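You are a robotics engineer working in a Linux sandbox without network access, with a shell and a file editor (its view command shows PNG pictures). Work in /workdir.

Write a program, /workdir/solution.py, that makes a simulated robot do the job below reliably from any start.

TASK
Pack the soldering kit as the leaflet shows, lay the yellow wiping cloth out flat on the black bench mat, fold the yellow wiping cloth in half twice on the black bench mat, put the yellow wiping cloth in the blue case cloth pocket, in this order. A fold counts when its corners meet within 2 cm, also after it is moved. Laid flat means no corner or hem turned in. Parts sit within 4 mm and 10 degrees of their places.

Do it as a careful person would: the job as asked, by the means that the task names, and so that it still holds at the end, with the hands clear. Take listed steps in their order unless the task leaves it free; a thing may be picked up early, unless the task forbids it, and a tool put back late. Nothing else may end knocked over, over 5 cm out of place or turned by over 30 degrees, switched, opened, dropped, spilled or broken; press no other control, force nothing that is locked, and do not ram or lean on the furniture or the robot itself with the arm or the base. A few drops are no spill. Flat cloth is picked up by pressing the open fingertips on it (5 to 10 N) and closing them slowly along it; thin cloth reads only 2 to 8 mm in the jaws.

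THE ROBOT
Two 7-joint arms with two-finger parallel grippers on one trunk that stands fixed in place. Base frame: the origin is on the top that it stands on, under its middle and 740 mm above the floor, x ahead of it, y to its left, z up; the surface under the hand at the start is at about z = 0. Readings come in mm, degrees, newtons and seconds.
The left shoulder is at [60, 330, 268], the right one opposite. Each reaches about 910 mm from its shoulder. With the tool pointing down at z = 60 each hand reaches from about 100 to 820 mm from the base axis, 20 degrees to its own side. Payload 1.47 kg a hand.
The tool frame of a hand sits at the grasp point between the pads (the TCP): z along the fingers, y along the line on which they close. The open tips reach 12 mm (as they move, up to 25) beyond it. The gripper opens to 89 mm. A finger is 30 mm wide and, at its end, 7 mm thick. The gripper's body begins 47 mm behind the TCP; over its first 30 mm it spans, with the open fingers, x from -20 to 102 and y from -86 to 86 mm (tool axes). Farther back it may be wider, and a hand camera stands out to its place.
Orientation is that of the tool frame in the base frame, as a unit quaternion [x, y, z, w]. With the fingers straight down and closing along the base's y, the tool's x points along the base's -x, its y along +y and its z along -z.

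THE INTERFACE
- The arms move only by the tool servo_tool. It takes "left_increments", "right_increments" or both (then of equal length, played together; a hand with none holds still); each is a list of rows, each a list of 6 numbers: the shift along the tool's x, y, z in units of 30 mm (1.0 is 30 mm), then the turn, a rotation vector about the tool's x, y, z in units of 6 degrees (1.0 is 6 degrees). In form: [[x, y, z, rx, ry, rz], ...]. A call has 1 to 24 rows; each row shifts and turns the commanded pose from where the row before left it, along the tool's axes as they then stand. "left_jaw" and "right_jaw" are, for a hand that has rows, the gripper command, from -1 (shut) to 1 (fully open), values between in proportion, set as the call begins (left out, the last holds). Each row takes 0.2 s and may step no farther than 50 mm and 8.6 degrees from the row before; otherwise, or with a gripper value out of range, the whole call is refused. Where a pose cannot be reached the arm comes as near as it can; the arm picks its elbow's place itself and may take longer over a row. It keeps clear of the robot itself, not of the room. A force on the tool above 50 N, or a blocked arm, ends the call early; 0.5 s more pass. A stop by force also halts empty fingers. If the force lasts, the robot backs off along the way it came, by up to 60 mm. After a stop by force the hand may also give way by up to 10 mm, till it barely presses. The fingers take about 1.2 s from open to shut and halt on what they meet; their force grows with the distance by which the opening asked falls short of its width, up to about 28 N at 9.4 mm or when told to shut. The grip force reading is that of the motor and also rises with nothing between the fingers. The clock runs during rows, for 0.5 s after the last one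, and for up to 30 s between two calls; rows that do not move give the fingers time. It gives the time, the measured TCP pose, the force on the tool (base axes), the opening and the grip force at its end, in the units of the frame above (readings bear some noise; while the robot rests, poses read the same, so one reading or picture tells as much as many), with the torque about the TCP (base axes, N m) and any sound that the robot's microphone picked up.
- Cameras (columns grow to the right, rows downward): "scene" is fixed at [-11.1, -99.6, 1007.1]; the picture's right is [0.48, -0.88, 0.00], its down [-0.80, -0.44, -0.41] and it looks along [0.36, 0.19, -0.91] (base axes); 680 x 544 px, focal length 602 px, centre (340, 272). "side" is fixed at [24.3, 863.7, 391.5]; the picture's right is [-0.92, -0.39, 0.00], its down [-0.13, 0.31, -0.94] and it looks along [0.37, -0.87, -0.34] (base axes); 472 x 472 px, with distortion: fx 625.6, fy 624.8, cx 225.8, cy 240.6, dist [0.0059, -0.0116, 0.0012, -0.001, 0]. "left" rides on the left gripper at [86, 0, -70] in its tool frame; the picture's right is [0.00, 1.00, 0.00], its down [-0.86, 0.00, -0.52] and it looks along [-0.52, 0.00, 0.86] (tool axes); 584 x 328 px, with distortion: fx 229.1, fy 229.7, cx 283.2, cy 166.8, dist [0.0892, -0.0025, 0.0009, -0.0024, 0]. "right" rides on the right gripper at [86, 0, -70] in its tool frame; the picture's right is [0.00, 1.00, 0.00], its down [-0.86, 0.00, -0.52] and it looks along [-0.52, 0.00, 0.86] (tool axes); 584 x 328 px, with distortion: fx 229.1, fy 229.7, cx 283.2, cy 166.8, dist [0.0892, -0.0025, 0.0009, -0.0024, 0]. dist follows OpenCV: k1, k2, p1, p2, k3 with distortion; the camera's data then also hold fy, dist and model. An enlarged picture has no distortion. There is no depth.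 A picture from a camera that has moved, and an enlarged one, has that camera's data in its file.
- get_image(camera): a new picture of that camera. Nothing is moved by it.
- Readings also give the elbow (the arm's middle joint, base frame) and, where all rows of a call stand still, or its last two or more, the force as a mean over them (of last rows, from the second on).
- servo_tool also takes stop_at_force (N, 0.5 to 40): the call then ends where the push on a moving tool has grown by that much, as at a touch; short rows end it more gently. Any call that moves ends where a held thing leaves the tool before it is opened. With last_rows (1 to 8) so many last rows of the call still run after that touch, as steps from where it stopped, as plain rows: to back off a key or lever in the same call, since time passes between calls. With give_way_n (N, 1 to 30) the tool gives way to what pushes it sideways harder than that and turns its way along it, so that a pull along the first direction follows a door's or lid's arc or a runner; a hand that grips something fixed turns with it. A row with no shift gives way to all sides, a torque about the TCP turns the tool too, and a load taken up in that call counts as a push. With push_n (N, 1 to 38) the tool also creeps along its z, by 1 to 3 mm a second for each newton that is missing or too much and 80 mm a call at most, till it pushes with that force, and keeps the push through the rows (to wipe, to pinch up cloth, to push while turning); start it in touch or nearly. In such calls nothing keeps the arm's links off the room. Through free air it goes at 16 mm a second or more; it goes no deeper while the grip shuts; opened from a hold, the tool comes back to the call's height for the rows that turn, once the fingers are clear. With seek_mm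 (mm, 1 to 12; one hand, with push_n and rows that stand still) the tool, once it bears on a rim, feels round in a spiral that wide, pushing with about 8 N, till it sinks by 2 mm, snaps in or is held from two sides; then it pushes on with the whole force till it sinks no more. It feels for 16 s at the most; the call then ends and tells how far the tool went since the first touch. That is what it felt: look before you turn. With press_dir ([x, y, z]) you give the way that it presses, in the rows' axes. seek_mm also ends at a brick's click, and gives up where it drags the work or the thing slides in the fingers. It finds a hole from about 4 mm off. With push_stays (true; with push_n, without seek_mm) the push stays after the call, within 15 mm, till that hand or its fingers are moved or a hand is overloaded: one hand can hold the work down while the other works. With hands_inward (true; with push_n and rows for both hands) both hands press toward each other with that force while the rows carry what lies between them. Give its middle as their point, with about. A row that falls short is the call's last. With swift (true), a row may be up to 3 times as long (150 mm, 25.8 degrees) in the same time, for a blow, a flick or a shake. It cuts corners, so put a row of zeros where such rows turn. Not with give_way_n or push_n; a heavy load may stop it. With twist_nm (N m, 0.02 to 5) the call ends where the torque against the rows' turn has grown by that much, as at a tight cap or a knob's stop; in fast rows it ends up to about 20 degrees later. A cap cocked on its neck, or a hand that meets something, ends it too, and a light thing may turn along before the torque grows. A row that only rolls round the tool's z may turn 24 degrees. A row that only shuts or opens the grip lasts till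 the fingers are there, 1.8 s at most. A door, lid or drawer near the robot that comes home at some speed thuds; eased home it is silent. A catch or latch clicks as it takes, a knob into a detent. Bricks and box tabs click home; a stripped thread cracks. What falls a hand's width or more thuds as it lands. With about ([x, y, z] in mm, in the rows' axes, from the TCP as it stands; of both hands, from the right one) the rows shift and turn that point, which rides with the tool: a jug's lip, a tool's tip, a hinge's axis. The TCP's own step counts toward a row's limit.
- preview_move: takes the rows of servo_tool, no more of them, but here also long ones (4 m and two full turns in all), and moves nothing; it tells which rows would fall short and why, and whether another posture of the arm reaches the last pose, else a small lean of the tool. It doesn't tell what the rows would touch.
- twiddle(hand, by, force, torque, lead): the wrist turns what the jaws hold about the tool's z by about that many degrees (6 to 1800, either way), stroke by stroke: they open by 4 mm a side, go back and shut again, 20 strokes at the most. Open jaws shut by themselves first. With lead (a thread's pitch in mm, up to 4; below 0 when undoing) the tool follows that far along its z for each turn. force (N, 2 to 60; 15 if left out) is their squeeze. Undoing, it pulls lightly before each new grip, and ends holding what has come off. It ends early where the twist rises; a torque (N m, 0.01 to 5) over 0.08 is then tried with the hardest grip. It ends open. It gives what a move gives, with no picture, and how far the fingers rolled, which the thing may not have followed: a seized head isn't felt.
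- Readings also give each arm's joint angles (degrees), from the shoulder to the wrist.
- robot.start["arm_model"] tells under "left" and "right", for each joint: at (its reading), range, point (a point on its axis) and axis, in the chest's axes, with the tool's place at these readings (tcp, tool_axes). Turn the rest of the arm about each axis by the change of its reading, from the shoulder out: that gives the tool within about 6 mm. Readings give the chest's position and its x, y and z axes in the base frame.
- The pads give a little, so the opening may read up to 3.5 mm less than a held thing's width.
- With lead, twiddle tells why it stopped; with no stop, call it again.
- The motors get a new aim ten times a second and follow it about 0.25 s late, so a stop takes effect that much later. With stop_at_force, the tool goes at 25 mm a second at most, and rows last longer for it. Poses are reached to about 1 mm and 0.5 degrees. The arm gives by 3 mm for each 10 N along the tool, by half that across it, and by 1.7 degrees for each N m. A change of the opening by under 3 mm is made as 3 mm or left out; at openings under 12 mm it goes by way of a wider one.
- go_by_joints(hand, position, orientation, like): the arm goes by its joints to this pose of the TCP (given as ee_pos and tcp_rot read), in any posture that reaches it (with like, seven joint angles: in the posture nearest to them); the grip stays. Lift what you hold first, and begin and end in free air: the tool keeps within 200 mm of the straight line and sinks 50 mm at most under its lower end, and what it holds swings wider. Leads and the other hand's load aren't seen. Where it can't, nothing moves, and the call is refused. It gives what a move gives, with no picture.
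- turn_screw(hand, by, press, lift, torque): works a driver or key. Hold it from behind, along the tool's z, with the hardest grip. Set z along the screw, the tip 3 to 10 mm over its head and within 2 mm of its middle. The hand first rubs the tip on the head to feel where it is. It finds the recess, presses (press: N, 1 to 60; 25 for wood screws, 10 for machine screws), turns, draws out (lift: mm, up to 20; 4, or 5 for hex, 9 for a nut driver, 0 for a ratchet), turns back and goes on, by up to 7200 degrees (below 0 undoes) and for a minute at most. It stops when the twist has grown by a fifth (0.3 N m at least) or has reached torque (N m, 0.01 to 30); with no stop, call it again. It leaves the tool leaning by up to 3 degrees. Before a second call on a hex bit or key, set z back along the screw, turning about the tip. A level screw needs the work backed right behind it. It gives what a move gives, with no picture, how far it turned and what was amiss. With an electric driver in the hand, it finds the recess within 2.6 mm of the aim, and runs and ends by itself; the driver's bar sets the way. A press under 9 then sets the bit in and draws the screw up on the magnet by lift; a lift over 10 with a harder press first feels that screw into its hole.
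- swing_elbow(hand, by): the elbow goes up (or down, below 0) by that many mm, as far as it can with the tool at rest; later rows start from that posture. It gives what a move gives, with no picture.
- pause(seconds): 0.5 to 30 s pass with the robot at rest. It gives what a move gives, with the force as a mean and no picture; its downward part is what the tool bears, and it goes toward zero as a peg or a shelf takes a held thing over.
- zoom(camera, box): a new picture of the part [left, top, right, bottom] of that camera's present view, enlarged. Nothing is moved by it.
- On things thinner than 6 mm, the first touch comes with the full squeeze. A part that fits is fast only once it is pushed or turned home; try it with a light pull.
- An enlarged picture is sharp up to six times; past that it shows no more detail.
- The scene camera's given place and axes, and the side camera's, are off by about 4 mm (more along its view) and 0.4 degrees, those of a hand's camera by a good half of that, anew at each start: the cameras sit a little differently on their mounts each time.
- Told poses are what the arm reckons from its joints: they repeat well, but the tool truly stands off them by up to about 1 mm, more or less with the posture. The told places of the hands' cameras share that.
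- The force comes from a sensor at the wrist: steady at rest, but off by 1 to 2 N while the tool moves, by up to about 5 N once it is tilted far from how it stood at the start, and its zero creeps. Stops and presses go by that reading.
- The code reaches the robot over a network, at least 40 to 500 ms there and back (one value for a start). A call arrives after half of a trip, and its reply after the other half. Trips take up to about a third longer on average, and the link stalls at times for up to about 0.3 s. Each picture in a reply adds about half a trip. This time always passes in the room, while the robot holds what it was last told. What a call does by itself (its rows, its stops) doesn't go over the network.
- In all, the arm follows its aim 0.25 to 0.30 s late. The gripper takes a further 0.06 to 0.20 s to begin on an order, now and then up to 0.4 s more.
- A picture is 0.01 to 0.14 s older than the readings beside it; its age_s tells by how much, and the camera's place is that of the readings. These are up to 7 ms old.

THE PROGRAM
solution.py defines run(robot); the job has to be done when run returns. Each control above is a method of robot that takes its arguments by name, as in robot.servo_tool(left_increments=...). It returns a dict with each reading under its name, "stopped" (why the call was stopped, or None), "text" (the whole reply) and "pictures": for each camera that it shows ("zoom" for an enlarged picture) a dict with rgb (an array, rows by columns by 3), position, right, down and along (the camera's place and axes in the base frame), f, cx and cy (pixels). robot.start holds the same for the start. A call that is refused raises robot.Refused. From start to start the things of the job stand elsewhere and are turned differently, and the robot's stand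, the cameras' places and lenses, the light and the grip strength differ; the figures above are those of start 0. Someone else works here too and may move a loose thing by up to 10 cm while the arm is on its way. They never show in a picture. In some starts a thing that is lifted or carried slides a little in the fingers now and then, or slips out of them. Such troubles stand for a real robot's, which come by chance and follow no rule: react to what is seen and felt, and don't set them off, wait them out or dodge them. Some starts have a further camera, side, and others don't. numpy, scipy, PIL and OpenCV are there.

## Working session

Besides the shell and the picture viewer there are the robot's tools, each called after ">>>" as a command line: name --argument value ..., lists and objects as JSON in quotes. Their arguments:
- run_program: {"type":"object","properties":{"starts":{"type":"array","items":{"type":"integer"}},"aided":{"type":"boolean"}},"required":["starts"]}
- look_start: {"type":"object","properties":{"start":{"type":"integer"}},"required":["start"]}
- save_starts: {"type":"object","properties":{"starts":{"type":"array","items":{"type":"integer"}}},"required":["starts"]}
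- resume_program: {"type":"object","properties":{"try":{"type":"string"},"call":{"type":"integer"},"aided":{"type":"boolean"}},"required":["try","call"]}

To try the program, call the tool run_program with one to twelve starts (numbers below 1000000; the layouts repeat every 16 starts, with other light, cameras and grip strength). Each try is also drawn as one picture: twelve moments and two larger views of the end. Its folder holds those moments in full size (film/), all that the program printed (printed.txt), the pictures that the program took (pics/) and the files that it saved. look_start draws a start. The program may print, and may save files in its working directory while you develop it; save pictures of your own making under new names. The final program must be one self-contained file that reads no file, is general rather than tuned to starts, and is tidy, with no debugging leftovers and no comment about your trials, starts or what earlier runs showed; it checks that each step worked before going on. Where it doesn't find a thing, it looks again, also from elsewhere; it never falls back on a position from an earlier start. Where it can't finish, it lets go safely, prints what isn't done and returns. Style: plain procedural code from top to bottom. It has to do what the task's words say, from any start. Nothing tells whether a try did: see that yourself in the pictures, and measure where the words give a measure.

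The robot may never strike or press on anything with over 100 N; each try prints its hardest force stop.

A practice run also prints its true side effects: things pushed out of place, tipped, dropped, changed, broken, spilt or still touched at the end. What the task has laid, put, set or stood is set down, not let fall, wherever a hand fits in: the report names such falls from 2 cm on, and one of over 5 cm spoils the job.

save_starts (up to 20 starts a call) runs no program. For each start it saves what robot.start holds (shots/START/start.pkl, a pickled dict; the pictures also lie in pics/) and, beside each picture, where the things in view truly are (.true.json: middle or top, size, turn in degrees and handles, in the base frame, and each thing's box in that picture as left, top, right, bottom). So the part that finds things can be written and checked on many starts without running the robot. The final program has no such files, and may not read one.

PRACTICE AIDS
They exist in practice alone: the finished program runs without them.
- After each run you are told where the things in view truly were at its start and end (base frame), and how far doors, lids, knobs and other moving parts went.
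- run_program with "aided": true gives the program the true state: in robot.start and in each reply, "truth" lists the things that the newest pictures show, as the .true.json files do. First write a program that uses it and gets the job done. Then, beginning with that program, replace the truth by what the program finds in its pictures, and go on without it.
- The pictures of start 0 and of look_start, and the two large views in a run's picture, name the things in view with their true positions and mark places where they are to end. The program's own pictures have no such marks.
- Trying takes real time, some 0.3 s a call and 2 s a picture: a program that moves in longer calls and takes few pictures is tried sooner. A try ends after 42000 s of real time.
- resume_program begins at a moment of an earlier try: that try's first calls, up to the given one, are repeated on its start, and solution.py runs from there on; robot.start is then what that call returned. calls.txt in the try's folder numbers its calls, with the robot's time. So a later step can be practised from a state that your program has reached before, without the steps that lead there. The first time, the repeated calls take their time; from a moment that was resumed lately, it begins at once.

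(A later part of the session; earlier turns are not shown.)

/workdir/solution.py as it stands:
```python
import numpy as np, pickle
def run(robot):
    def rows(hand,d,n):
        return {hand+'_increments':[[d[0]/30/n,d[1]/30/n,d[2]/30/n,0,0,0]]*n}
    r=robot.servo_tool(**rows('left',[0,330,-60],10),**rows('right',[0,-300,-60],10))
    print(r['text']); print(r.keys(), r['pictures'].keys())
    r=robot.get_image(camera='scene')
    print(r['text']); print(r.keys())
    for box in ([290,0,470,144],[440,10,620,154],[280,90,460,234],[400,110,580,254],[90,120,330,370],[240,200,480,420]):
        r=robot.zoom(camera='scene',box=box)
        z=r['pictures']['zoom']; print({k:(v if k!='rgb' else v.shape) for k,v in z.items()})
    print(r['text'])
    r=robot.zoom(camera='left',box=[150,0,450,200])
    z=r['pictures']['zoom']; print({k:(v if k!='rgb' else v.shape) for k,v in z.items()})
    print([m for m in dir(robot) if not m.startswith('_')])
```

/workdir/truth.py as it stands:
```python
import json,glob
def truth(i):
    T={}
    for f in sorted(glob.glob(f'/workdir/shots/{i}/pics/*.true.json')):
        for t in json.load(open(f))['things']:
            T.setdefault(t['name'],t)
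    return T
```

View /workdir/v/a.png

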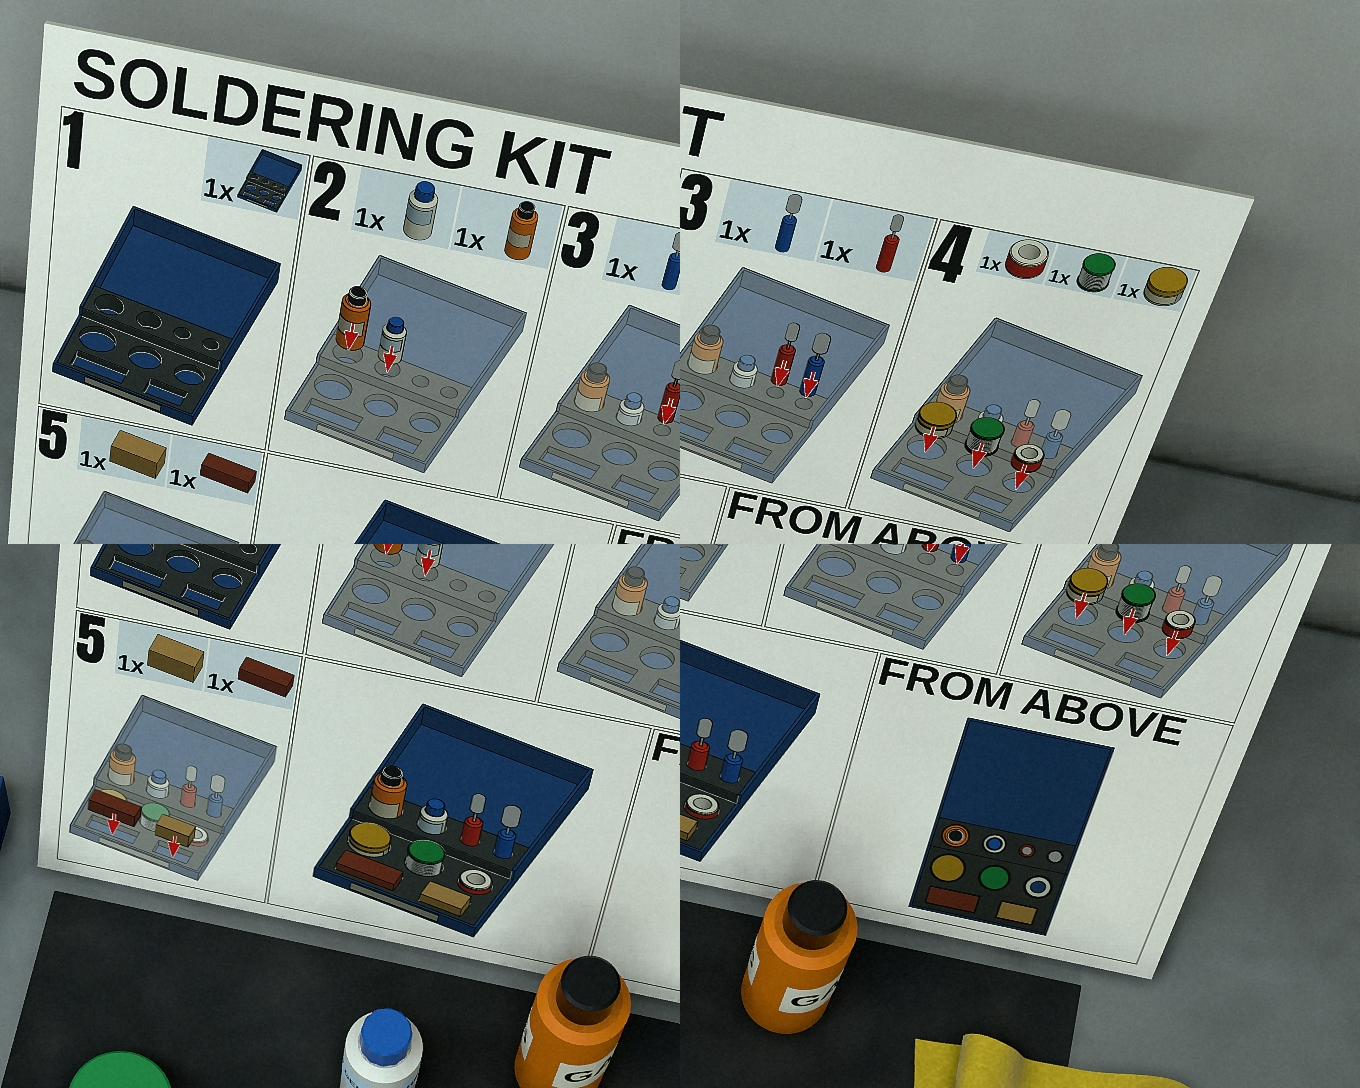

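View /workdir/v/b.png

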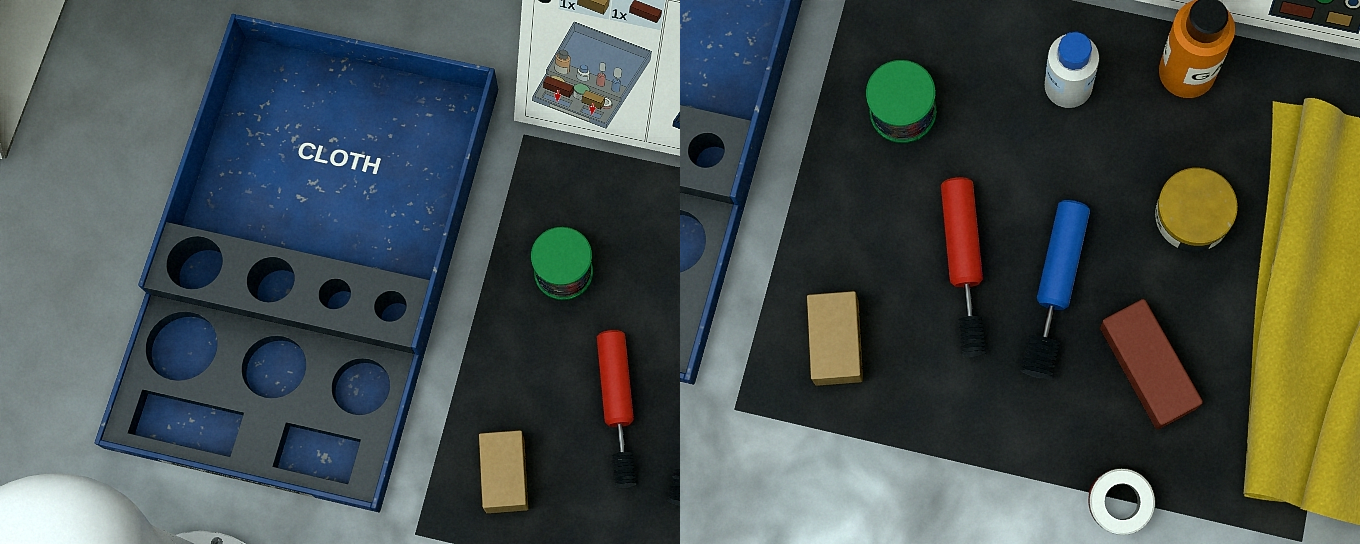

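```bash
cd /workdir
cat > lib0.py <<'E'
import numpy as np, pickle, json, math, time
from scipy.spatial.transform import Rotation as Rot
DOWN=np.diag([-1.,1,-1])
def rz(a): return Rot.from_euler('z',a,degrees=True).as_matrix()
def ry(a): return Rot.from_euler('y',a,degrees=True).as_matrix()
def rx(a): return Rot.from_euler('x',a,degrees=True).as_matrix()
def ori(yaw=0,tilt=0): return rz(yaw)@DOWN@ry(tilt)
class S: pass
def init(robot):
    S.robot=robot; S.r=robot.start; S.n=0
def pose(h):
    return np.array(S.r[h+'_ee_pos'],float),Rot.from_quat(S.r[h+'_tcp_rot']).as_matrix()
def rows(p0,R0,p1,R1,n):
    w=Rot.from_matrix(R0.T@R1).as_rotvec()
    out=[];R=R0
    for i in range(n):
        d=R.T@(p1-p0)/n
        out.append([*(d/30),*(np.degrees(w)/n/6)])
        R=R@Rot.from_rotvec(w/n).as_matrix()
    return [[float(x) for x in r] for r in out]
def nrows(p0,R0,p1,R1,step=40):
    a=np.degrees(Rot.from_matrix(R0.T@R1).magnitude())
    return max(1,math.ceil(np.linalg.norm(p1-p0)/step),math.ceil(a/8))
def move(h,p,R=None,step=40,jaw=None,**kw):
    p0,R0=pose(h); p=np.array(p,float); R=R0 if R is None else R
    rr=rows(p0,R0,p,R,nrows(p0,R0,p,R,step))
    if jaw is not None: kw[h+'_jaw']=jaw/44.5-1
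    for i in range(0,len(rr),24):
        S.r=S.robot.servo_tool(**{h+'_increments':rr[i:i+24]},**kw)
        if S.r['stopped']: print('STOP',S.r['stopped']); break
    p1,R1=pose(h)
    print(h,'->',p.round(1),'err',(p1-p).round(1),'ang',np.degrees(Rot.from_matrix(R1.T@R).magnitude()).round(1),'q',S.r[h+'_joint angles'],'F',S.r[h+'_force'],'op',S.r[h+'_opening'])
    return S.r
def shot(cam,box=None,name=None):
    r=S.robot.get_image(camera=cam) if box is None else S.robot.zoom(camera=cam,box=box)
    p=r['pictures'][cam if box is None else 'zoom']
    if name: pickle.dump((p,{k:v for k,v in S.r.items() if k!='pictures'}),open(name+'.pkl','wb'))
    return p
E
cat > exp.py <<'E'
def run(robot):
    init(robot)
    move('right',[380,-450,320],ori())
    move('left',[350,330,200],ori())
    shot('left',name='c0'); shot('left',[120,0,460,191],name='c1')
    move('left',[270,330,200],ori())
    shot('left',name='c2')
    move('left',[330,330,160],ori(90))
    shot('left',name='c3')
    move('left',[330,330,160],ori(0))
    move('left',[330,330,160],ori(-90))
    shot('left',name='c4')
    for tgt,R in [((195,375,30),ori(-90)),((195,275,30),ori(-90)),((195,330,30),ori(-90)),((195,375,30),ori(90)),((195,375,30),ori(0)),((195,375,30),ori(-90,25)),((195,375,30),ori(-90,-25))]:
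        p0,R0=pose('left')
        up=np.array(tgt)+[0,0,100.]
        r=robot.preview_move(left_increments=rows(p0,R0,up,R,10)+rows(up,R,np.array(tgt,float),R,10))
        print(tgt,R[:,0].round(2),{k:v for k,v in r.items()})
    move('left',[330,330,160],ori(0))
    move('left',[350,60,200],ori(0))
    shot('left',name='c5')
    move('left',[350,60,200],ori(0),jaw=0,step=1)
    r=robot.servo_tool(left_increments=[[0]*6]*6); print(r['text'])
    shot('left',name='c6')
E
cat lib0.py exp.py > solution.py
```

```text
(no output)
```

>>> run_program --starts '[12]'

```text
start 12: the program ran to its end; ended at 30 s after 24 calls; force stops 0; side effects: none; picture: runs/003_start12/film.png
truly, at the start (base frame, mm): orange gas can middle [455.0, -57.0, 55.0], turned 147.0 degrees; heat gel bottle middle [426.0, 22.0, 40.0], turned 18.0 degrees; red fitting brush middle [281.0, 63.0, 13.0], turned -71.0 degrees; blue fitting brush middle [280.0, 0.0, 13.0], turned -90.0 degrees; small flux tin middle [353.0, -80.0, 18.0], turned 10.0 degrees; green solder reel middle [382.0, 130.0, 23.0], turned -97.0 degrees; red tape spool middle [153.0, -70.0, 14.0], turned 13.0 degrees; brown abrasive block middle [244.0, -71.0, 15.0], turned 41.0 degrees; small olive box middle [214.0, 135.0, 16.0], turned -163.0 degrees; yellow wiping cloth middle [309.0, -221.0, 6.0], its own corners [[175.0, -148.0, 3.0], [168.0, -327.0, 1.0], [441.0, -354.0, 1.0], [446.0, -119.0, 4.0]], 64% lying open; black bench mat top [322.0, 0.0, 2.0], turned 90.0 degrees; blue case cloth pocket top [431.0, 330.0, 4.0], turned 90.0 degrees; yellow pipe tail middle [363.0, -386.0, 49.0], turned 90.0 degrees; blue pipe tail middle [311.0, -386.0, 49.0], turned 90.0 degrees; soldering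 kit leaflet middle [595.0, -10.0, 133.0], turned -90.0 degrees; red pipe tail middle [259.0, -386.0, 49.0], turned 90.0 degrees
truly, at the end (base frame, mm): orange gas can middle [455.0, -57.0, 55.0], turned 147.0 degrees; heat gel bottle middle [426.0, 22.0, 40.0], turned 18.0 degrees; red fitting brush middle [281.0, 63.0, 13.0], turned -71.0 degrees; blue fitting brush middle [280.0, 0.0, 13.0], turned -90.0 degrees; small flux tin middle [353.0, -80.0, 18.0], turned 10.0 degrees; green solder reel middle [382.0, 130.0, 23.0], turned -97.0 degrees; red tape spool middle [153.0, -70.0, 14.0], turned 13.0 degrees; brown abrasive block middle [244.0, -71.0, 15.0], turned 41.0 degrees; small olive box middle [214.0, 135.0, 16.0], turned -163.0 degrees; yellow wiping cloth middle [309.0, -221.0, 6.0], its own corners [[175.0, -148.0, 3.0], [168.0, -327.0, 1.0], [441.0, -354.0, 1.0], [446.0, -119.0, 4.0]], 64% lying open; black bench mat top [322.0, 0.0, 2.0], turned 90.0 degrees; blue case cloth pocket top [431.0, 330.0, 4.0], turned 90.0 degrees; soldering kit leaflet middle [595.0, -10.0, 133.0], turned -90.0 degrees; yellow pipe tail middle [363.0, -386.0, 49.0], turned 90.0 degrees; blue pipe tail middle [311.0, -386.0, 49.0], turned 90.0 degrees; white pipe liner middle [363.0, -434.0, 17.0], turned 90.0 degrees
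tool turned by [-30.0, 0.0, 0.0] degrees about the base axes)", 'pictures': {}}
(195, 375, 30) [-0.    0.91  0.42] {'stopped': None, 'text': 'left hand would fall short: row 2, 5, 11, 12, 13, 14, 15, 17, 19 (row 2: joint 2, 7 at its end (1 is at the shoulder); short by 15.0 mm and 4.0 degrees; no clear posture reaches the last pose from here; it does with the tool turned by [0.0, 27.0, 13.0] degrees about the base axes)', 'left hand would fall short': 'row 2, 5, 11, 12, 13, 14, 15, 17, 19 (row 2: joint 2, 7 at its end (1 is at the shoulder); short by 15.0 mm and 4.0 degrees; no clear posture reaches the last pose from here; it does with the tool turned by [0.0, 27.0, 13.0] degrees about the base axes)', 'pictures': {}}
(195, 375, 30) [-0.    0.91 -0.42] {'stopped': None, 'text': 'left hand would fall short: row 1, 2, 3, 4, 5, 6, 7, 8, 9, 10, 11, 12, 13, 14, 15, 16, 17, 18, 19, 20 (row 1: joint 2, 7 at its end (1 is at the shoulder); short by 13.0 mm and 3.0 degrees; another posture of the arm reaches the last pose)', 'left hand would fall short': 'row 1, 2, 3, 4, 5, 6, 7, 8, 9, 10, 11, 12, 13, 14, 15, 16, 17, 18, 19, 20 (row 1: joint 2, 7 at its end (1 is at the shoulder); short by 13.0 mm and 3.0 degrees; another posture of the arm reaches the last pose)', 'pictures': {}}
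left -> [330. 330. 160.] err [-0.2  0.7  0.7] ang 0.4 q [81.8, -93.4, -59.1, 153.3, -63.4, 106.8, -121.9] F [0.0, 0.0, -0.1] op 88.8
left -> [350.  60. 200.] err [0.9 1.2 0.8] ang 0.3 q [134.8, -65.2, -68.4, 129.3, -57.6, 89.6, -91.0] F [0.0, 0.0, 0.0] op 88.8
left -> [350.  60. 200.] err [-0.1 -1.2 -0.7] ang 0.3 q [135.3, -64.9, -68.8, 129.2, -57.7, 89.3, -91.2] F [0.2, 0.0, -0.2] op 0.0
time: 29.2
left_ee_pos: [349.9, 58.8, 199.3]
left_tcp_rot: [0.002, 1.0, 0.001, 0.001]
left_force: [0.0, 0.1, -0.1]
left_mean force: [0.04, 0.04, -0.15]
left_ft_torque: [0.0, 0.0, 0.0]
left_opening: 0.0
left_grasp_force: 15.3
left_joint angles: [135.3, -64.9, -68.8, 129.2, -57.7, 89.3, -91.2]
left_elbow: [276.9, 476.0, 408.7]
right_ee_pos: [380.5, -449.0, 319.8]
right_tcp_rot: [0.0, 1.0, 0.0, 0.001]
right_force: [0.4, -0.1, -0.6]
right_mean force: [0.32, 0.0, -0.59]
right_ft_torque: [0.01, 0.05, 0.0]
right_opening: 88.8
right_grasp_force: 0.2
right_joint angles: [59.8, -56.2, -49.3, 123.9, -39.6, 98.0, -159.7]
right_elbow: [-17.9, -544.0, 458.9]
left joints allow a turn about the tool's z of: [90.0, -300.0]
chest position: [0.1, 0.1, 267.9]
chest axes: [[1.0, 0.0, 0.0], [0.0, 1.0, 0.0], [0.0, 0.0, 1.0]]
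```

```bash
cd /workdir; ls runs/003_start12 runs/003_start12/*/ | head -60 | tr '\n' ' '; echo; head -14 runs/003_start12/printed.txt | cut -c1-420; python3 -c "
import cv2,numpy as np,glob
f=sorted(glob.glob('runs/003_start12/pics/*.png'))[4:]
print(f)
im=[cv2.resize(cv2.imread(x),(584,328)) for x in f]
im+= [im[0]*0]*(8-len(im))
cv2.imwrite('v/a.png',np.vstack([np.hstack(im[i:i+2]) for i in range(0,8,2)]))
"
```

```text
runs/003_start12: c0.pkl c1.pkl c2.pkl c3.pkl c4.pkl c5.pkl c6.pkl calls.txt film film.png pics printed.txt solution.py  runs/003_start12/film/: 00_0s.png 01_5s.png 02_5s.png 03_11s.png 04_11s.png 05_17s.png 06_17s.png 07_24s.png 08_24s.png 09_29s.png 10_29s.png 11_30s.png  runs/003_start12/pics/: 000_left.json 000_left.png 000_right.json 000_right.png 000_scene.json 000_scene.png 000_side.json 000_side.png 004_left.json 004_left.png 005_zoom.json 005_zoom.png 007_left.json 007_left.png 010_left.json 010_left.png 014_left.json 014_left.png 025_left.json 025_left.png 028_left.json 028_left.png 
right -> [ 380. -450.  320.] err [ 0.5  0.8 -0.1] ang 0.0 q [59.9, -56.2, -49.3, 123.8, -39.6, 98.1, -159.7] F [0.4, -0.3, -0.2] op 88.8
left -> [350. 330. 200.] err [ 0.2  0.2 -0.5] ang 0.2 q [47.5, -46.9, -41.2, 151.0, -30.6, 70.8, -152.2] F [-0.2, 0.0, 0.1] op 88.8
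left -> [270. 330. 200.] err [-0.1  0.2  0.3] ang 0.6 q [38.9, -66.7, -30.8, 162.2, -28.7, 81.9, -150.6] F [-0.1, -0.1, 0.0] op 88.8
left -> [330. 330. 160.] err [-0.5 -0.5 -1. ] ang 0.5 q [22.5, -38.8, -22.3, 160.0, -16.1, 58.2, -76.3] F [0.2, -0.1, 0.3] op 88.8
left -> [330. 330. 160.] err [0.7 0.5 0.1] ang 0.4 q [40.5, -46.7, -39.5, 159.2, -31.0, 63.4, -154.1] F [0.2, 0.0, 0.0] op 88.8
left -> [330. 330. 160.] err [-0.6 -2.5  1.1] ang 26.4 q [98.4, -115.8, -53.4, 151.0, -70.0, 130.1, -175.5] F [-0.2, 0.1, 0.0] op 88.8
(195, 375, 30) [-0.  1.  0.] {'stopped': None, 'text': 'left hand would fall short: row 1, 2, 3, 4, 5, 6, 7, 8, 9, 10, 11, 12, 13, 14, 15, 16, 17, 18, 19, 20 (row 1: joint 2, 7 at its end (1 is at the shoulder); short by 12.0 mm and 2.0 degrees; no clear posture reaches the last pose from here; it does with the tool turned by [0.0, 15.0, 0.0] degrees about the base axes)', 'left hand would fall short': 'row 1, 2, 3, 
(195, 275, 30) [-0.  1.  0.] {'stopped': None, 'text': 'left hand would fall short: row 2, 4, 6, 9, 11, 12, 13, 14, 15, 16, 17, 18, 19, 20 (row 2: joint 2, 7 at its end (1 is at the shoulder); short by 14.0 mm and 3.0 degrees; no clear posture reaches the last pose from here; it does with the tool turned by [0.0, 15.0, 0.0] degrees about the base axes)', 'left hand would fall short': 'row 2, 4, 6, 9, 11, 12, 13, 14, 
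(195, 330, 30) [-0.  1.  0.] {'stopped': None, 'text': 'left hand would fall short: row 1, 2, 3, 4, 5, 6, 7, 8, 9, 10, 11, 12, 13, 14, 15, 16, 17, 18, 19, 20 (row 1: joint 2, 7 at its end (1 is at the shoulder); short by 7.0 mm and 2.0 degrees; no clear posture reaches the last pose from here)', 'left hand would fall short': 'row 1, 2, 3, 4, 5, 6, 7, 8, 9, 10, 11, 12, 13, 14, 15, 16, 17, 18, 19, 20 (row 1: joint 2, 7
(195, 375, 30) [-0. -1.  0.] {'stopped': None, 'text': "left hand would fall short: row 11, 12, 13, 14, 15, 16, 17, 18, 19, 20 (row 11: the arm would meet the robot's body; short by 11.0 mm and 2.0 degrees; no clear posture reaches the last pose from here; it does with the tool turned by [-11.0, 11.0, 0.0] degrees about the base axes)", 'left hand would fall short': "row 11, 12, 13, 14, 15, 16, 17, 18, 19, 20 (row 11
(195, 375, 30) [-1.  0.  0.] {'stopped': None, 'text': "left hand would fall short: row 10, 11, 12, 13, 14, 15, 16, 17, 18, 19, 20 (row 10: the arm would meet the robot's body; short by 15.0 mm and 6.0 degrees; no clear posture reaches the last pose from here; it does with the tool turned by [-30.0, 0.0, 0.0] degrees about the base axes)", 'left hand would fall short': "row 10, 11, 12, 13, 14, 15, 16, 17, 18, 19, 20 
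(195, 375, 30) [-0.    0.91  0.42] {'stopped': None, 'text': 'left hand would fall short: row 2, 5, 11, 12, 13, 14, 15, 17, 19 (row 2: joint 2, 7 at its end (1 is at the shoulder); short by 15.0 mm and 4.0 degrees; no clear posture reaches the last pose from here; it does with the tool turned by [0.0, 27.0, 13.0] degrees about the base axes)', 'left hand would fall short': 'row 2, 5, 11, 12, 13, 14, 15, 17, 19 (row 2
(195, 375, 30) [-0.    0.91 -0.42] {'stopped': None, 'text': 'left hand would fall short: row 1, 2, 3, 4, 5, 6, 7, 8, 9, 10, 11, 12, 13, 14, 15, 16, 17, 18, 19, 20 (row 1: joint 2, 7 at its end (1 is at the shoulder); short by 13.0 mm and 3.0 degrees; another posture of the arm reaches the last pose)', 'left hand would fall short': 'row 1, 2, 3, 4, 5, 6, 7, 8, 9, 10, 11, 12, 13, 14, 15, 16, 17, 18, 19, 20 (row 1: joi
left -> [330. 330. 160.] err [-0.2  0.7  0.7] ang 0.4 q [81.8, -93.4, -59.1, 153.3, -63.4, 106.8, -121.9] F [0.0, 0.0, -0.1] op 88.8
['runs/003_start12/pics/004_left.png', 'runs/003_start12/pics/005_zoom.png', 'runs/003_start12/pics/007_left.png', 'runs/003_start12/pics/010_left.png', 'runs/003_start12/pics/014_left.png', 'runs/003_start12/pics/025_left.png', 'runs/003_start12/pics/028_left.png']
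```

View /workdir/v/a.png

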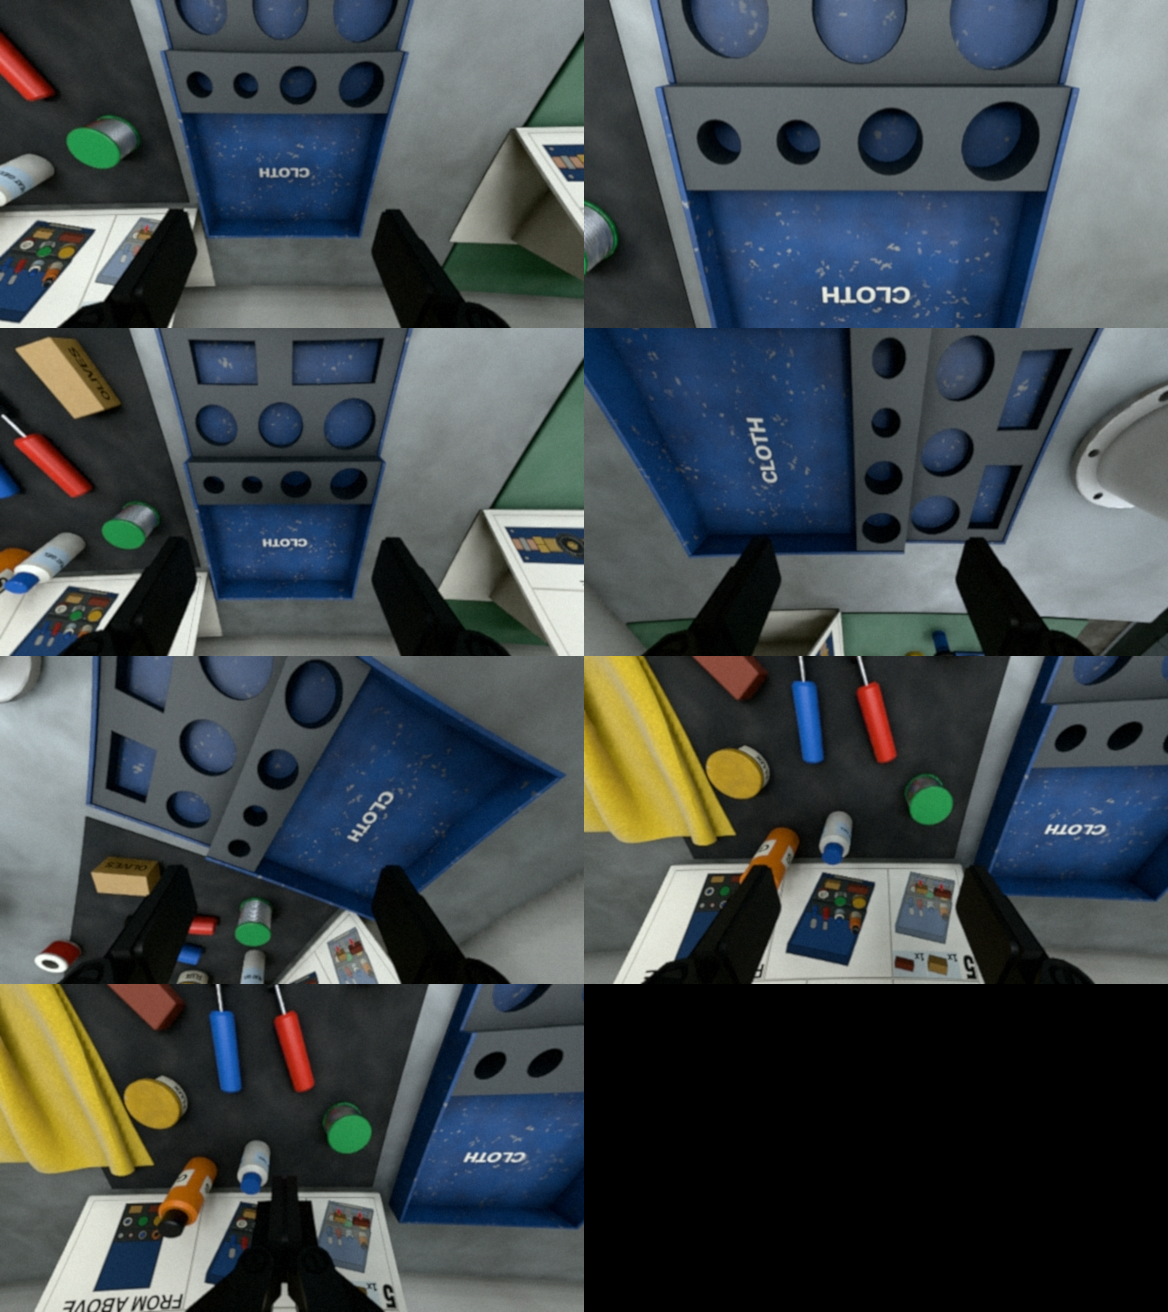

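```bash
cd /workdir; cat > vis0.py <<'E'
import numpy as np, cv2, pickle, json
def loadpic(path):
    d=json.load(open(path+'.json')); d={k:(np.array(v) if isinstance(v,list) else v) for k,v in d.items()}
    d['rgb']=cv2.imread(path+'.png')[:,:,::-1].copy(); return d
def project(p,P):
    P=np.asarray(P,float); R=np.array([p['right'],p['down'],p['along']])
    c=(P-p['position'])@R.T
    x=c[...,0]/c[...,2]; y=c[...,1]/c[...,2]
    if 'dist' in p:
        k1,k2,p1,p2,k3=p['dist']; r2=x*x+y*y; g=1+k1*r2+k2*r2*r2+k3*r2**3
        x,y=x*g+2*p1*x*y+p2*(r2+2*x*x), y*g+p1*(r2+2*y*y)+2*p2*x*y
    return np.stack([p['f']*x+p['cx'],p.get('fy',p['f'])*y+p['cy']],-1)
def ortho(p,x0,x1,y0,y1,z,s=2.0,off=0.5):
    xs=x1-np.arange(int((x1-x0)*s))/s; ys=y1-np.arange(int((y1-y0)*s))/s
    X,Y=np.meshgrid(xs,ys,indexing='ij')
    uv=project(p,np.stack([X,Y,X*0+z],-1)).astype(np.float32)-off
    return cv2.remap(p['rgb'],uv[...,0],uv[...,1],cv2.INTER_CUBIC)
def save(n,im): cv2.imwrite(n,im[:,:,::-1])
E
python3 -c "
from vis0 import *
ims=[]
for n,z in [('c1',38),('c2',20),('c3',20)]:
    p,r=pickle.load(open(f'runs/003_start12/{n}.pkl','rb'))
    im=ortho(p,155,365,210,450,z,2.4).copy()
    im=np.clip(im*1.6,0,255).astype(np.uint8)
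    for x in range(160,365,20):
        cv2.line(im,(0,int((365-x)*2.4)),(12,int((365-x)*2.4)),(255,0,0),1); cv2.putText(im,str(x),(0,int((365-x)*2.4)-2),0,.35,(255,255,0))
    for y in range(220,450,20):
        cv2.line(im,(int((450-y)*2.4),0),(int((450-y)*2.4),12),(255,0,0),1); cv2.putText(im,str(y),(int((450-y)*2.4),20),0,.35,(255,255,0))
    ims.append(im)
save('v/a.png',np.hstack(ims))
"
```

```text
(no output)
```

View /workdir/v/a.png

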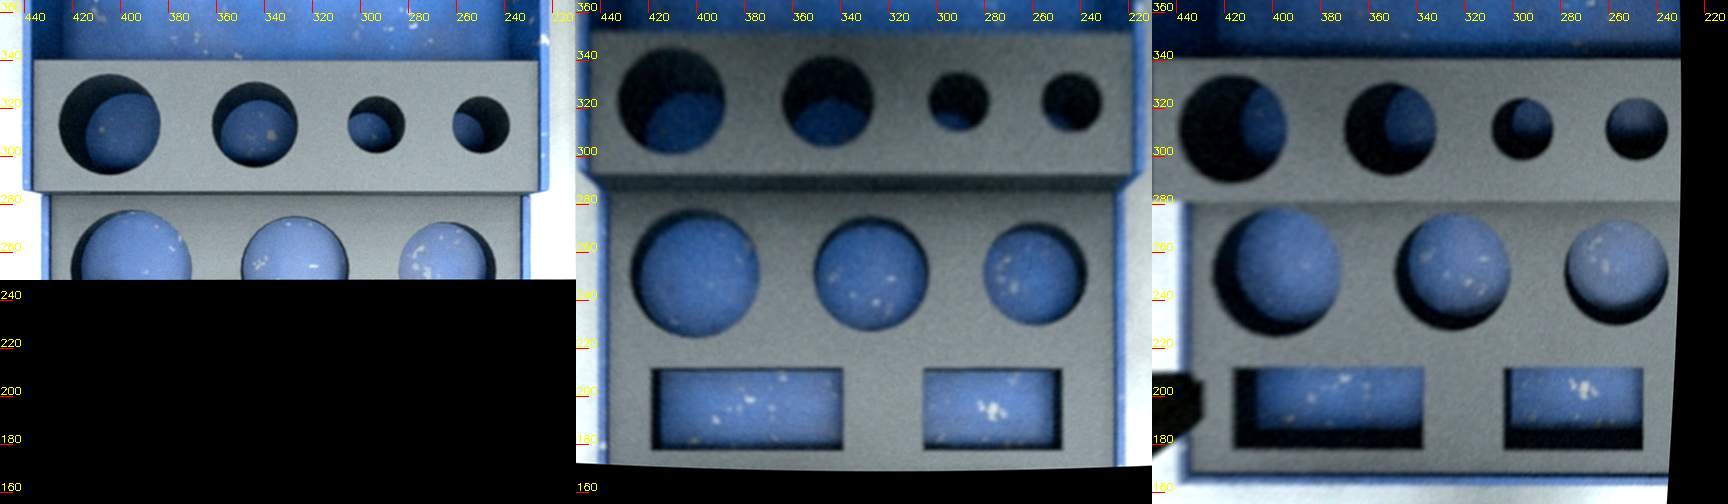

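```bash
cd /workdir; cat >> lib0.py <<'E'
def proj(p,P):
    R=np.array([p['right'],p['down'],p['along']]); c=(np.asarray(P,float)-p['position'])@R.T
    x=c[...,0]/c[...,2]; y=c[...,1]/c[...,2]
    if 'dist' in p:
        k1,k2,p1,p2,k3=p['dist']; r2=x*x+y*y; g=1+k1*r2+k2*r2*r2
        x,y=x*g+2*p1*x*y+p2*(r2+2*x*x), y*g+p1*(r2+2*y*y)+2*p2*x*y
    return np.stack([p['f']*x+p['cx'],p.get('fy',p['f'])*y+p['cy']],-1)
def handcam(h):
    p,R=pose(h); c=dict(S.robot.start['pictures'][h])
    p0=np.array(S.robot.start[h+'_ee_pos']); R0=Rot.from_quat(S.robot.start[h+'_tcp_rot']).as_matrix()
    A=R@R0.T
    c['position']=p+A@(c['position']-p0)
    for k in('right','down','along'): c[k]=A@c[k]
    return c
def zoom_at(cam,c,size,name=None):
    d=handcam(cam) if cam in('left','right') else S.robot.start['pictures'][cam]
    P=np.array([[a,b,e] for a in(-1,1) for b in(-1,1) for e in(-1,1)])*np.array(size)/2+c
    uv=proj(d,P); H,W=d['rgb'].shape[:2]
    lo=np.clip(uv.min(0),0,[W-20,H-20]); hi=np.clip(uv.max(0),lo+20,[W,H])
    return shot(cam,[int(lo[0]),int(lo[1]),int(hi[0]),int(hi[1])],name)
E
cat > exp.py <<'E'
def run(robot):
    init(robot)
    T={t['name']:t for t in robot.start['truth']}
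    move('right',[380,-480,340],ori())
    move('left',[350,520,360],ori())
    zoom_at('scene',[255,330,20],[190,230,30],'s0')
    zoom_at('scene',[345,330,20],[370,230,30],'s1')
    for n in ['orange gas can','heat gel bottle','red fitting brush','blue fitting brush','small flux tin','green solder reel','red tape spool','brown abrasive block','small olive box']:
        t=T[n]; s=max(t['size'])
        zoom_at('side',t['centre'],[s,s,t['foot_top_z'][1]],'side_'+n.split()[0]+n.split()[-1])
    for i,(p,R) in enumerate([([300,330,170],ori(0)),([290,380,150],ori(0,-15)),([260,330,170],ori(90)),([300,250,170],ori(60)),([260,330,170],ori(180)),([300,330,170],ori(150,10))]):
        move('left',p,R)
        zoom_at('left',[255,330,25],[190,230,20],f'h{i}')
    move('left',[330,300,200],ori(60))
    move('left',[330,200,200],ori(0))
    for n in ['orange gas can','heat gel bottle','red fitting brush','blue fitting brush','small flux tin','green solder reel','red tape spool','brown abrasive block','small olive box']:
        t=T[n]; s=max(t['size']); c=t['centre']
        move('left',[c[0],c[1],170],ori(20))
        zoom_at('left',t['centre'],[s+10,s+10,t['foot_top_z'][1]],'top_'+n.split()[0]+n.split()[-1])
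    move('left',[330,300,200],ori(0))
    move('right',[330,-250,250],ori(0))
    move('left',[330,450,200],ori(0))
    for o in (89,40,0):
        S.r=robot.servo_tool(left_increments=[[0]*6]*8,left_jaw=o/44.5-1)
        p,R=pose('left')
        zoom_at('side',p+[0,0,40],[150,150,170],f'g{o}')
        shot('left',name=f'f{o}')
    move('left',[330,450,200],ori(90),jaw=89)
    p,R=pose('left')
    zoom_at('side',p+[0,0,40],[150,150,170],f'gy')
E
cat lib0.py exp.py > solution.py
```

```text
(no output)
```

>>> run_program --starts '[0]' --aided true

```text
start 0: the program ran to its end; ended at 88 s after 59 calls; force stops 0; side effects: none; picture: runs/004_start0/film.png
truly, at the start (base frame, mm): orange gas can middle [416.0, -84.0, 55.0], turned -84.0 degrees; heat gel bottle middle [418.0, 152.0, 40.0], turned -45.0 degrees; red fitting brush middle [262.0, 80.0, 13.0], turned -93.0 degrees; blue fitting brush middle [235.0, 25.0, 13.0], turned -85.0 degrees; small flux tin middle [388.0, 42.0, 18.0], turned 101.0 degrees; green solder reel middle [335.0, 143.0, 23.0], turned 116.0 degrees; red tape spool middle [408.0, -26.0, 14.0], turned -177.0 degrees; brown abrasive block middle [288.0, -53.0, 15.0], turned -81.0 degrees; small olive box middle [221.0, 145.0, 16.0], turned 37.0 degrees; yellow wiping cloth middle [309.0, -221.0, 6.0], its own corners [[175.0, -148.0, 3.0], [168.0, -327.0, 1.0], [441.0, -354.0, 1.0], [446.0, -119.0, 4.0]], 64% lying open; black bench mat top [322.0, 0.0, 2.0], turned 90.0 degrees; blue case cloth pocket top [431.0, 330.0, 4.0], turned 90.0 degrees; soldering kit leaflet middle [595.0, -10.0, 133.0], turned -90.0 degrees; yellow pipe tail middle [363.0, -386.0, 49.0], turned 90.0 degrees; blue pipe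 tail middle [311.0, -386.0, 49.0], turned 90.0 degrees; blue soldering case middle [345.0, 330.0, 19.0], turned -90.0 degrees
truly, at the end (base frame, mm): orange gas can middle [416.0, -84.0, 55.0], turned -84.0 degrees; heat gel bottle middle [418.0, 152.0, 40.0], turned -45.0 degrees; red fitting brush middle [262.0, 80.0, 13.0], turned -93.0 degrees; blue fitting brush middle [235.0, 25.0, 13.0], turned -85.0 degrees; small flux tin middle [388.0, 42.0, 18.0], turned 101.0 degrees; green solder reel middle [335.0, 143.0, 23.0], turned 116.0 degrees; red tape spool middle [408.0, -26.0, 14.0], turned -177.0 degrees; brown abrasive block middle [288.0, -53.0, 15.0], turned -81.0 degrees; small olive box middle [221.0, 145.0, 16.0], turned 37.0 degrees; yellow wiping cloth middle [309.0, -221.0, 6.0], its own corners [[175.0, -148.0, 3.0], [168.0, -327.0, 1.0], [441.0, -354.0, 1.0], [446.0, -119.0, 4.0]], 64% lying open; black bench mat top [322.0, 0.0, 2.0], turned 90.0 degrees; blue case cloth pocket top [431.0, 330.0, 4.0], turned 90.0 degrees; blue soldering case middle [345.0, 330.0, 19.0], turned -90.0 degrees; blue pipe tail middle [311.0, -386.0, 49.0], turned 90.0 degrees; yellow pipe tail middle [363.0, -386.0, 49.0], turned 90.0 degrees; red pipe tail middle [259.0, -386.0, 49.0], turned 90.0 degrees
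0.1] op 88.8
left -> [260. 330. 170.] err [0.  0.1 0.2] ang 0.2 q [31.9, -66.2, -29.4, 168.0, -27.4, 76.7, -64.1] F [0.0, 0.0, 0.2] op 88.8
left -> [300. 250. 170.] err [ 0.  -0.1 -0.9] ang 0.2 q [52.2, -49.0, -32.1, 161.0, -26.1, 65.8, -78.7] F [-0.2, 0.1, -0.3] op 88.8
left -> [260. 330. 170.] err [-0.4  0.9  0.6] ang 0.3 q [12.3, -60.5, -12.2, 169.4, -11.1, 70.7, 9.8] F [-0.1, 0.2, 0.0] op 88.8
left -> [300. 330. 170.] err [ 0.2 -0.4 -0.9] ang 0.3 q [18.1, -60.2, -24.0, 170.4, -18.9, 59.5, -17.7] F [-0.5, 0.0, 0.1] op 88.8
left -> [330. 300. 200.] err [0.6 0.3 0.3] ang 0.3 q [50.4, -50.0, -37.8, 153.5, -29.4, 72.4, -86.2] F [-0.3, 0.0, 0.1] op 88.8
left -> [330. 200. 200.] err [ 0.4 -0.9 -0.1] ang 0.5 q [75.6, -45.0, -43.0, 149.2, -31.2, 70.3, -125.8] F [0.0, 0.2, -0.1] op 88.8
left -> [416. -84. 170.] err [0.2 0.4 0.6] ang 0.1 q [91.7, 24.9, -49.0, 103.6, 21.2, 61.2, -125.0] F [0.0, 0.2, 0.1] op 88.8
left -> [418. 152. 170.] err [-0.2  0.  -0.4] ang 0.2 q [88.2, -18.2, -59.3, 136.5, -19.2, 54.5, -118.3] F [-0.1, -0.1, 0.1] op 88.8
left -> [262.  80. 170.] err [0.1 0.2 0.3] ang 0.3 q [87.8, -30.9, -35.2, 150.6, -20.9, 57.1, -91.6] F [-0.1, 0.2, 0.1] op 88.8
left -> [235.  25. 170.] err [ 0.1 -0.5  0. ] ang 0.3 q [94.0, -21.9, -32.7, 145.4, -14.1, 54.3, -88.5] F [-0.2, 0.1, 0.1] op 88.8
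left -> [388.  42. 170.] err [-0.6  0.7 -0.1] ang 0.3 q [93.0, -3.6, -51.2, 129.5, -3.3, 53.0, -116.2] F [-0.1, 0.0, -0.1] op 88.8
left -> [335. 143. 170.] err [-0.3 -0.3  0. ] ang 0.3 q [80.3, -31.5, -43.9, 148.3, -25.0, 58.0, -105.2] F [-0.4, -0.2, 0.0] op 88.8
left -> [408. -26. 170.] err [0.4 1.3 0. ] ang 0.3 q [91.5, 12.7, -48.5, 116.3, 11.4, 55.6, -122.6] F [-0.1, -0.1, 0.2] op 88.8
left -> [288. -53. 170.] err [ 0.3 -0.5 -0.1] ang 0.5 q [100.8, -0.3, -41.5, 127.2, -0.6, 53.3, -100.6] F [-0.3, -0.2, -0.2] op 88.8
left -> [221. 145. 170.] err [ 0.3 -0.3 -1.2] ang 0.2 q [84.0, -52.5, -33.4, 162.2, -28.1, 67.5, -86.3] F [-0.1, -0.1, 0.1] op 88.8
left -> [330. 300. 200.] err [-0.6  0.1  0.1] ang 0.5 q [71.5, -67.5, -50.5, 151.4, -45.1, 86.8, -130.3] F [-0.2, -0.2, 0.0] op 88.8
right -> [ 330. -250.  250.] err [ 0.5 -1.1  0.4] ang 0.0 q [61.6, -49.1, -34.5, 145.5, -25.8, 79.2, -137.5] F [0.1, 0.2, 0.1] op 88.8
left -> [330. 450. 200.] err [ 0.3 -0.7  0.4] ang 0.3 q [55.9, -78.1, -55.8, 146.3, -55.1, 97.6, -151.8] F [-0.1, -0.2, 0.1] op 88.8
left -> [330. 450. 200.] err [ 0.4  0.3 -0.9] ang 0.5 q [42.1, -60.1, -52.9, 148.0, -44.3, 81.9, -72.8] F [-0.1, -0.2, 0.0] op 88.3
```

```bash
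cd /workdir; cat >> vis0.py <<'E'
def tile(ims,w,h,n):
    ims=[cv2.resize(i,(w,h),interpolation=cv2.INTER_AREA) for i in ims]
    ims+=[ims[0]*0]*(-len(ims)%n)
    return np.vstack([np.hstack(ims[i:i+n]) for i in range(0,len(ims),n)])
def lp(f): return pickle.load(open(f,'rb'))
E
python3 -c "
from vis0 import *
import glob
d='runs/004_start0/'
ims=[lp(f)[0]['rgb'] for f in sorted(glob.glob(d+'side_*.pkl'))]+[lp(d+f+'.pkl')[0]['rgb'] for f in ('g89','g40','g0','gy')]
save('v/a.png',tile(ims,320,320,5))
save('v/b.png',tile([lp(f)[0]['rgb'] for f in sorted(glob.glob(d+'top_*.pkl'))],438,246,3))
"
```

```text
(no output)
```

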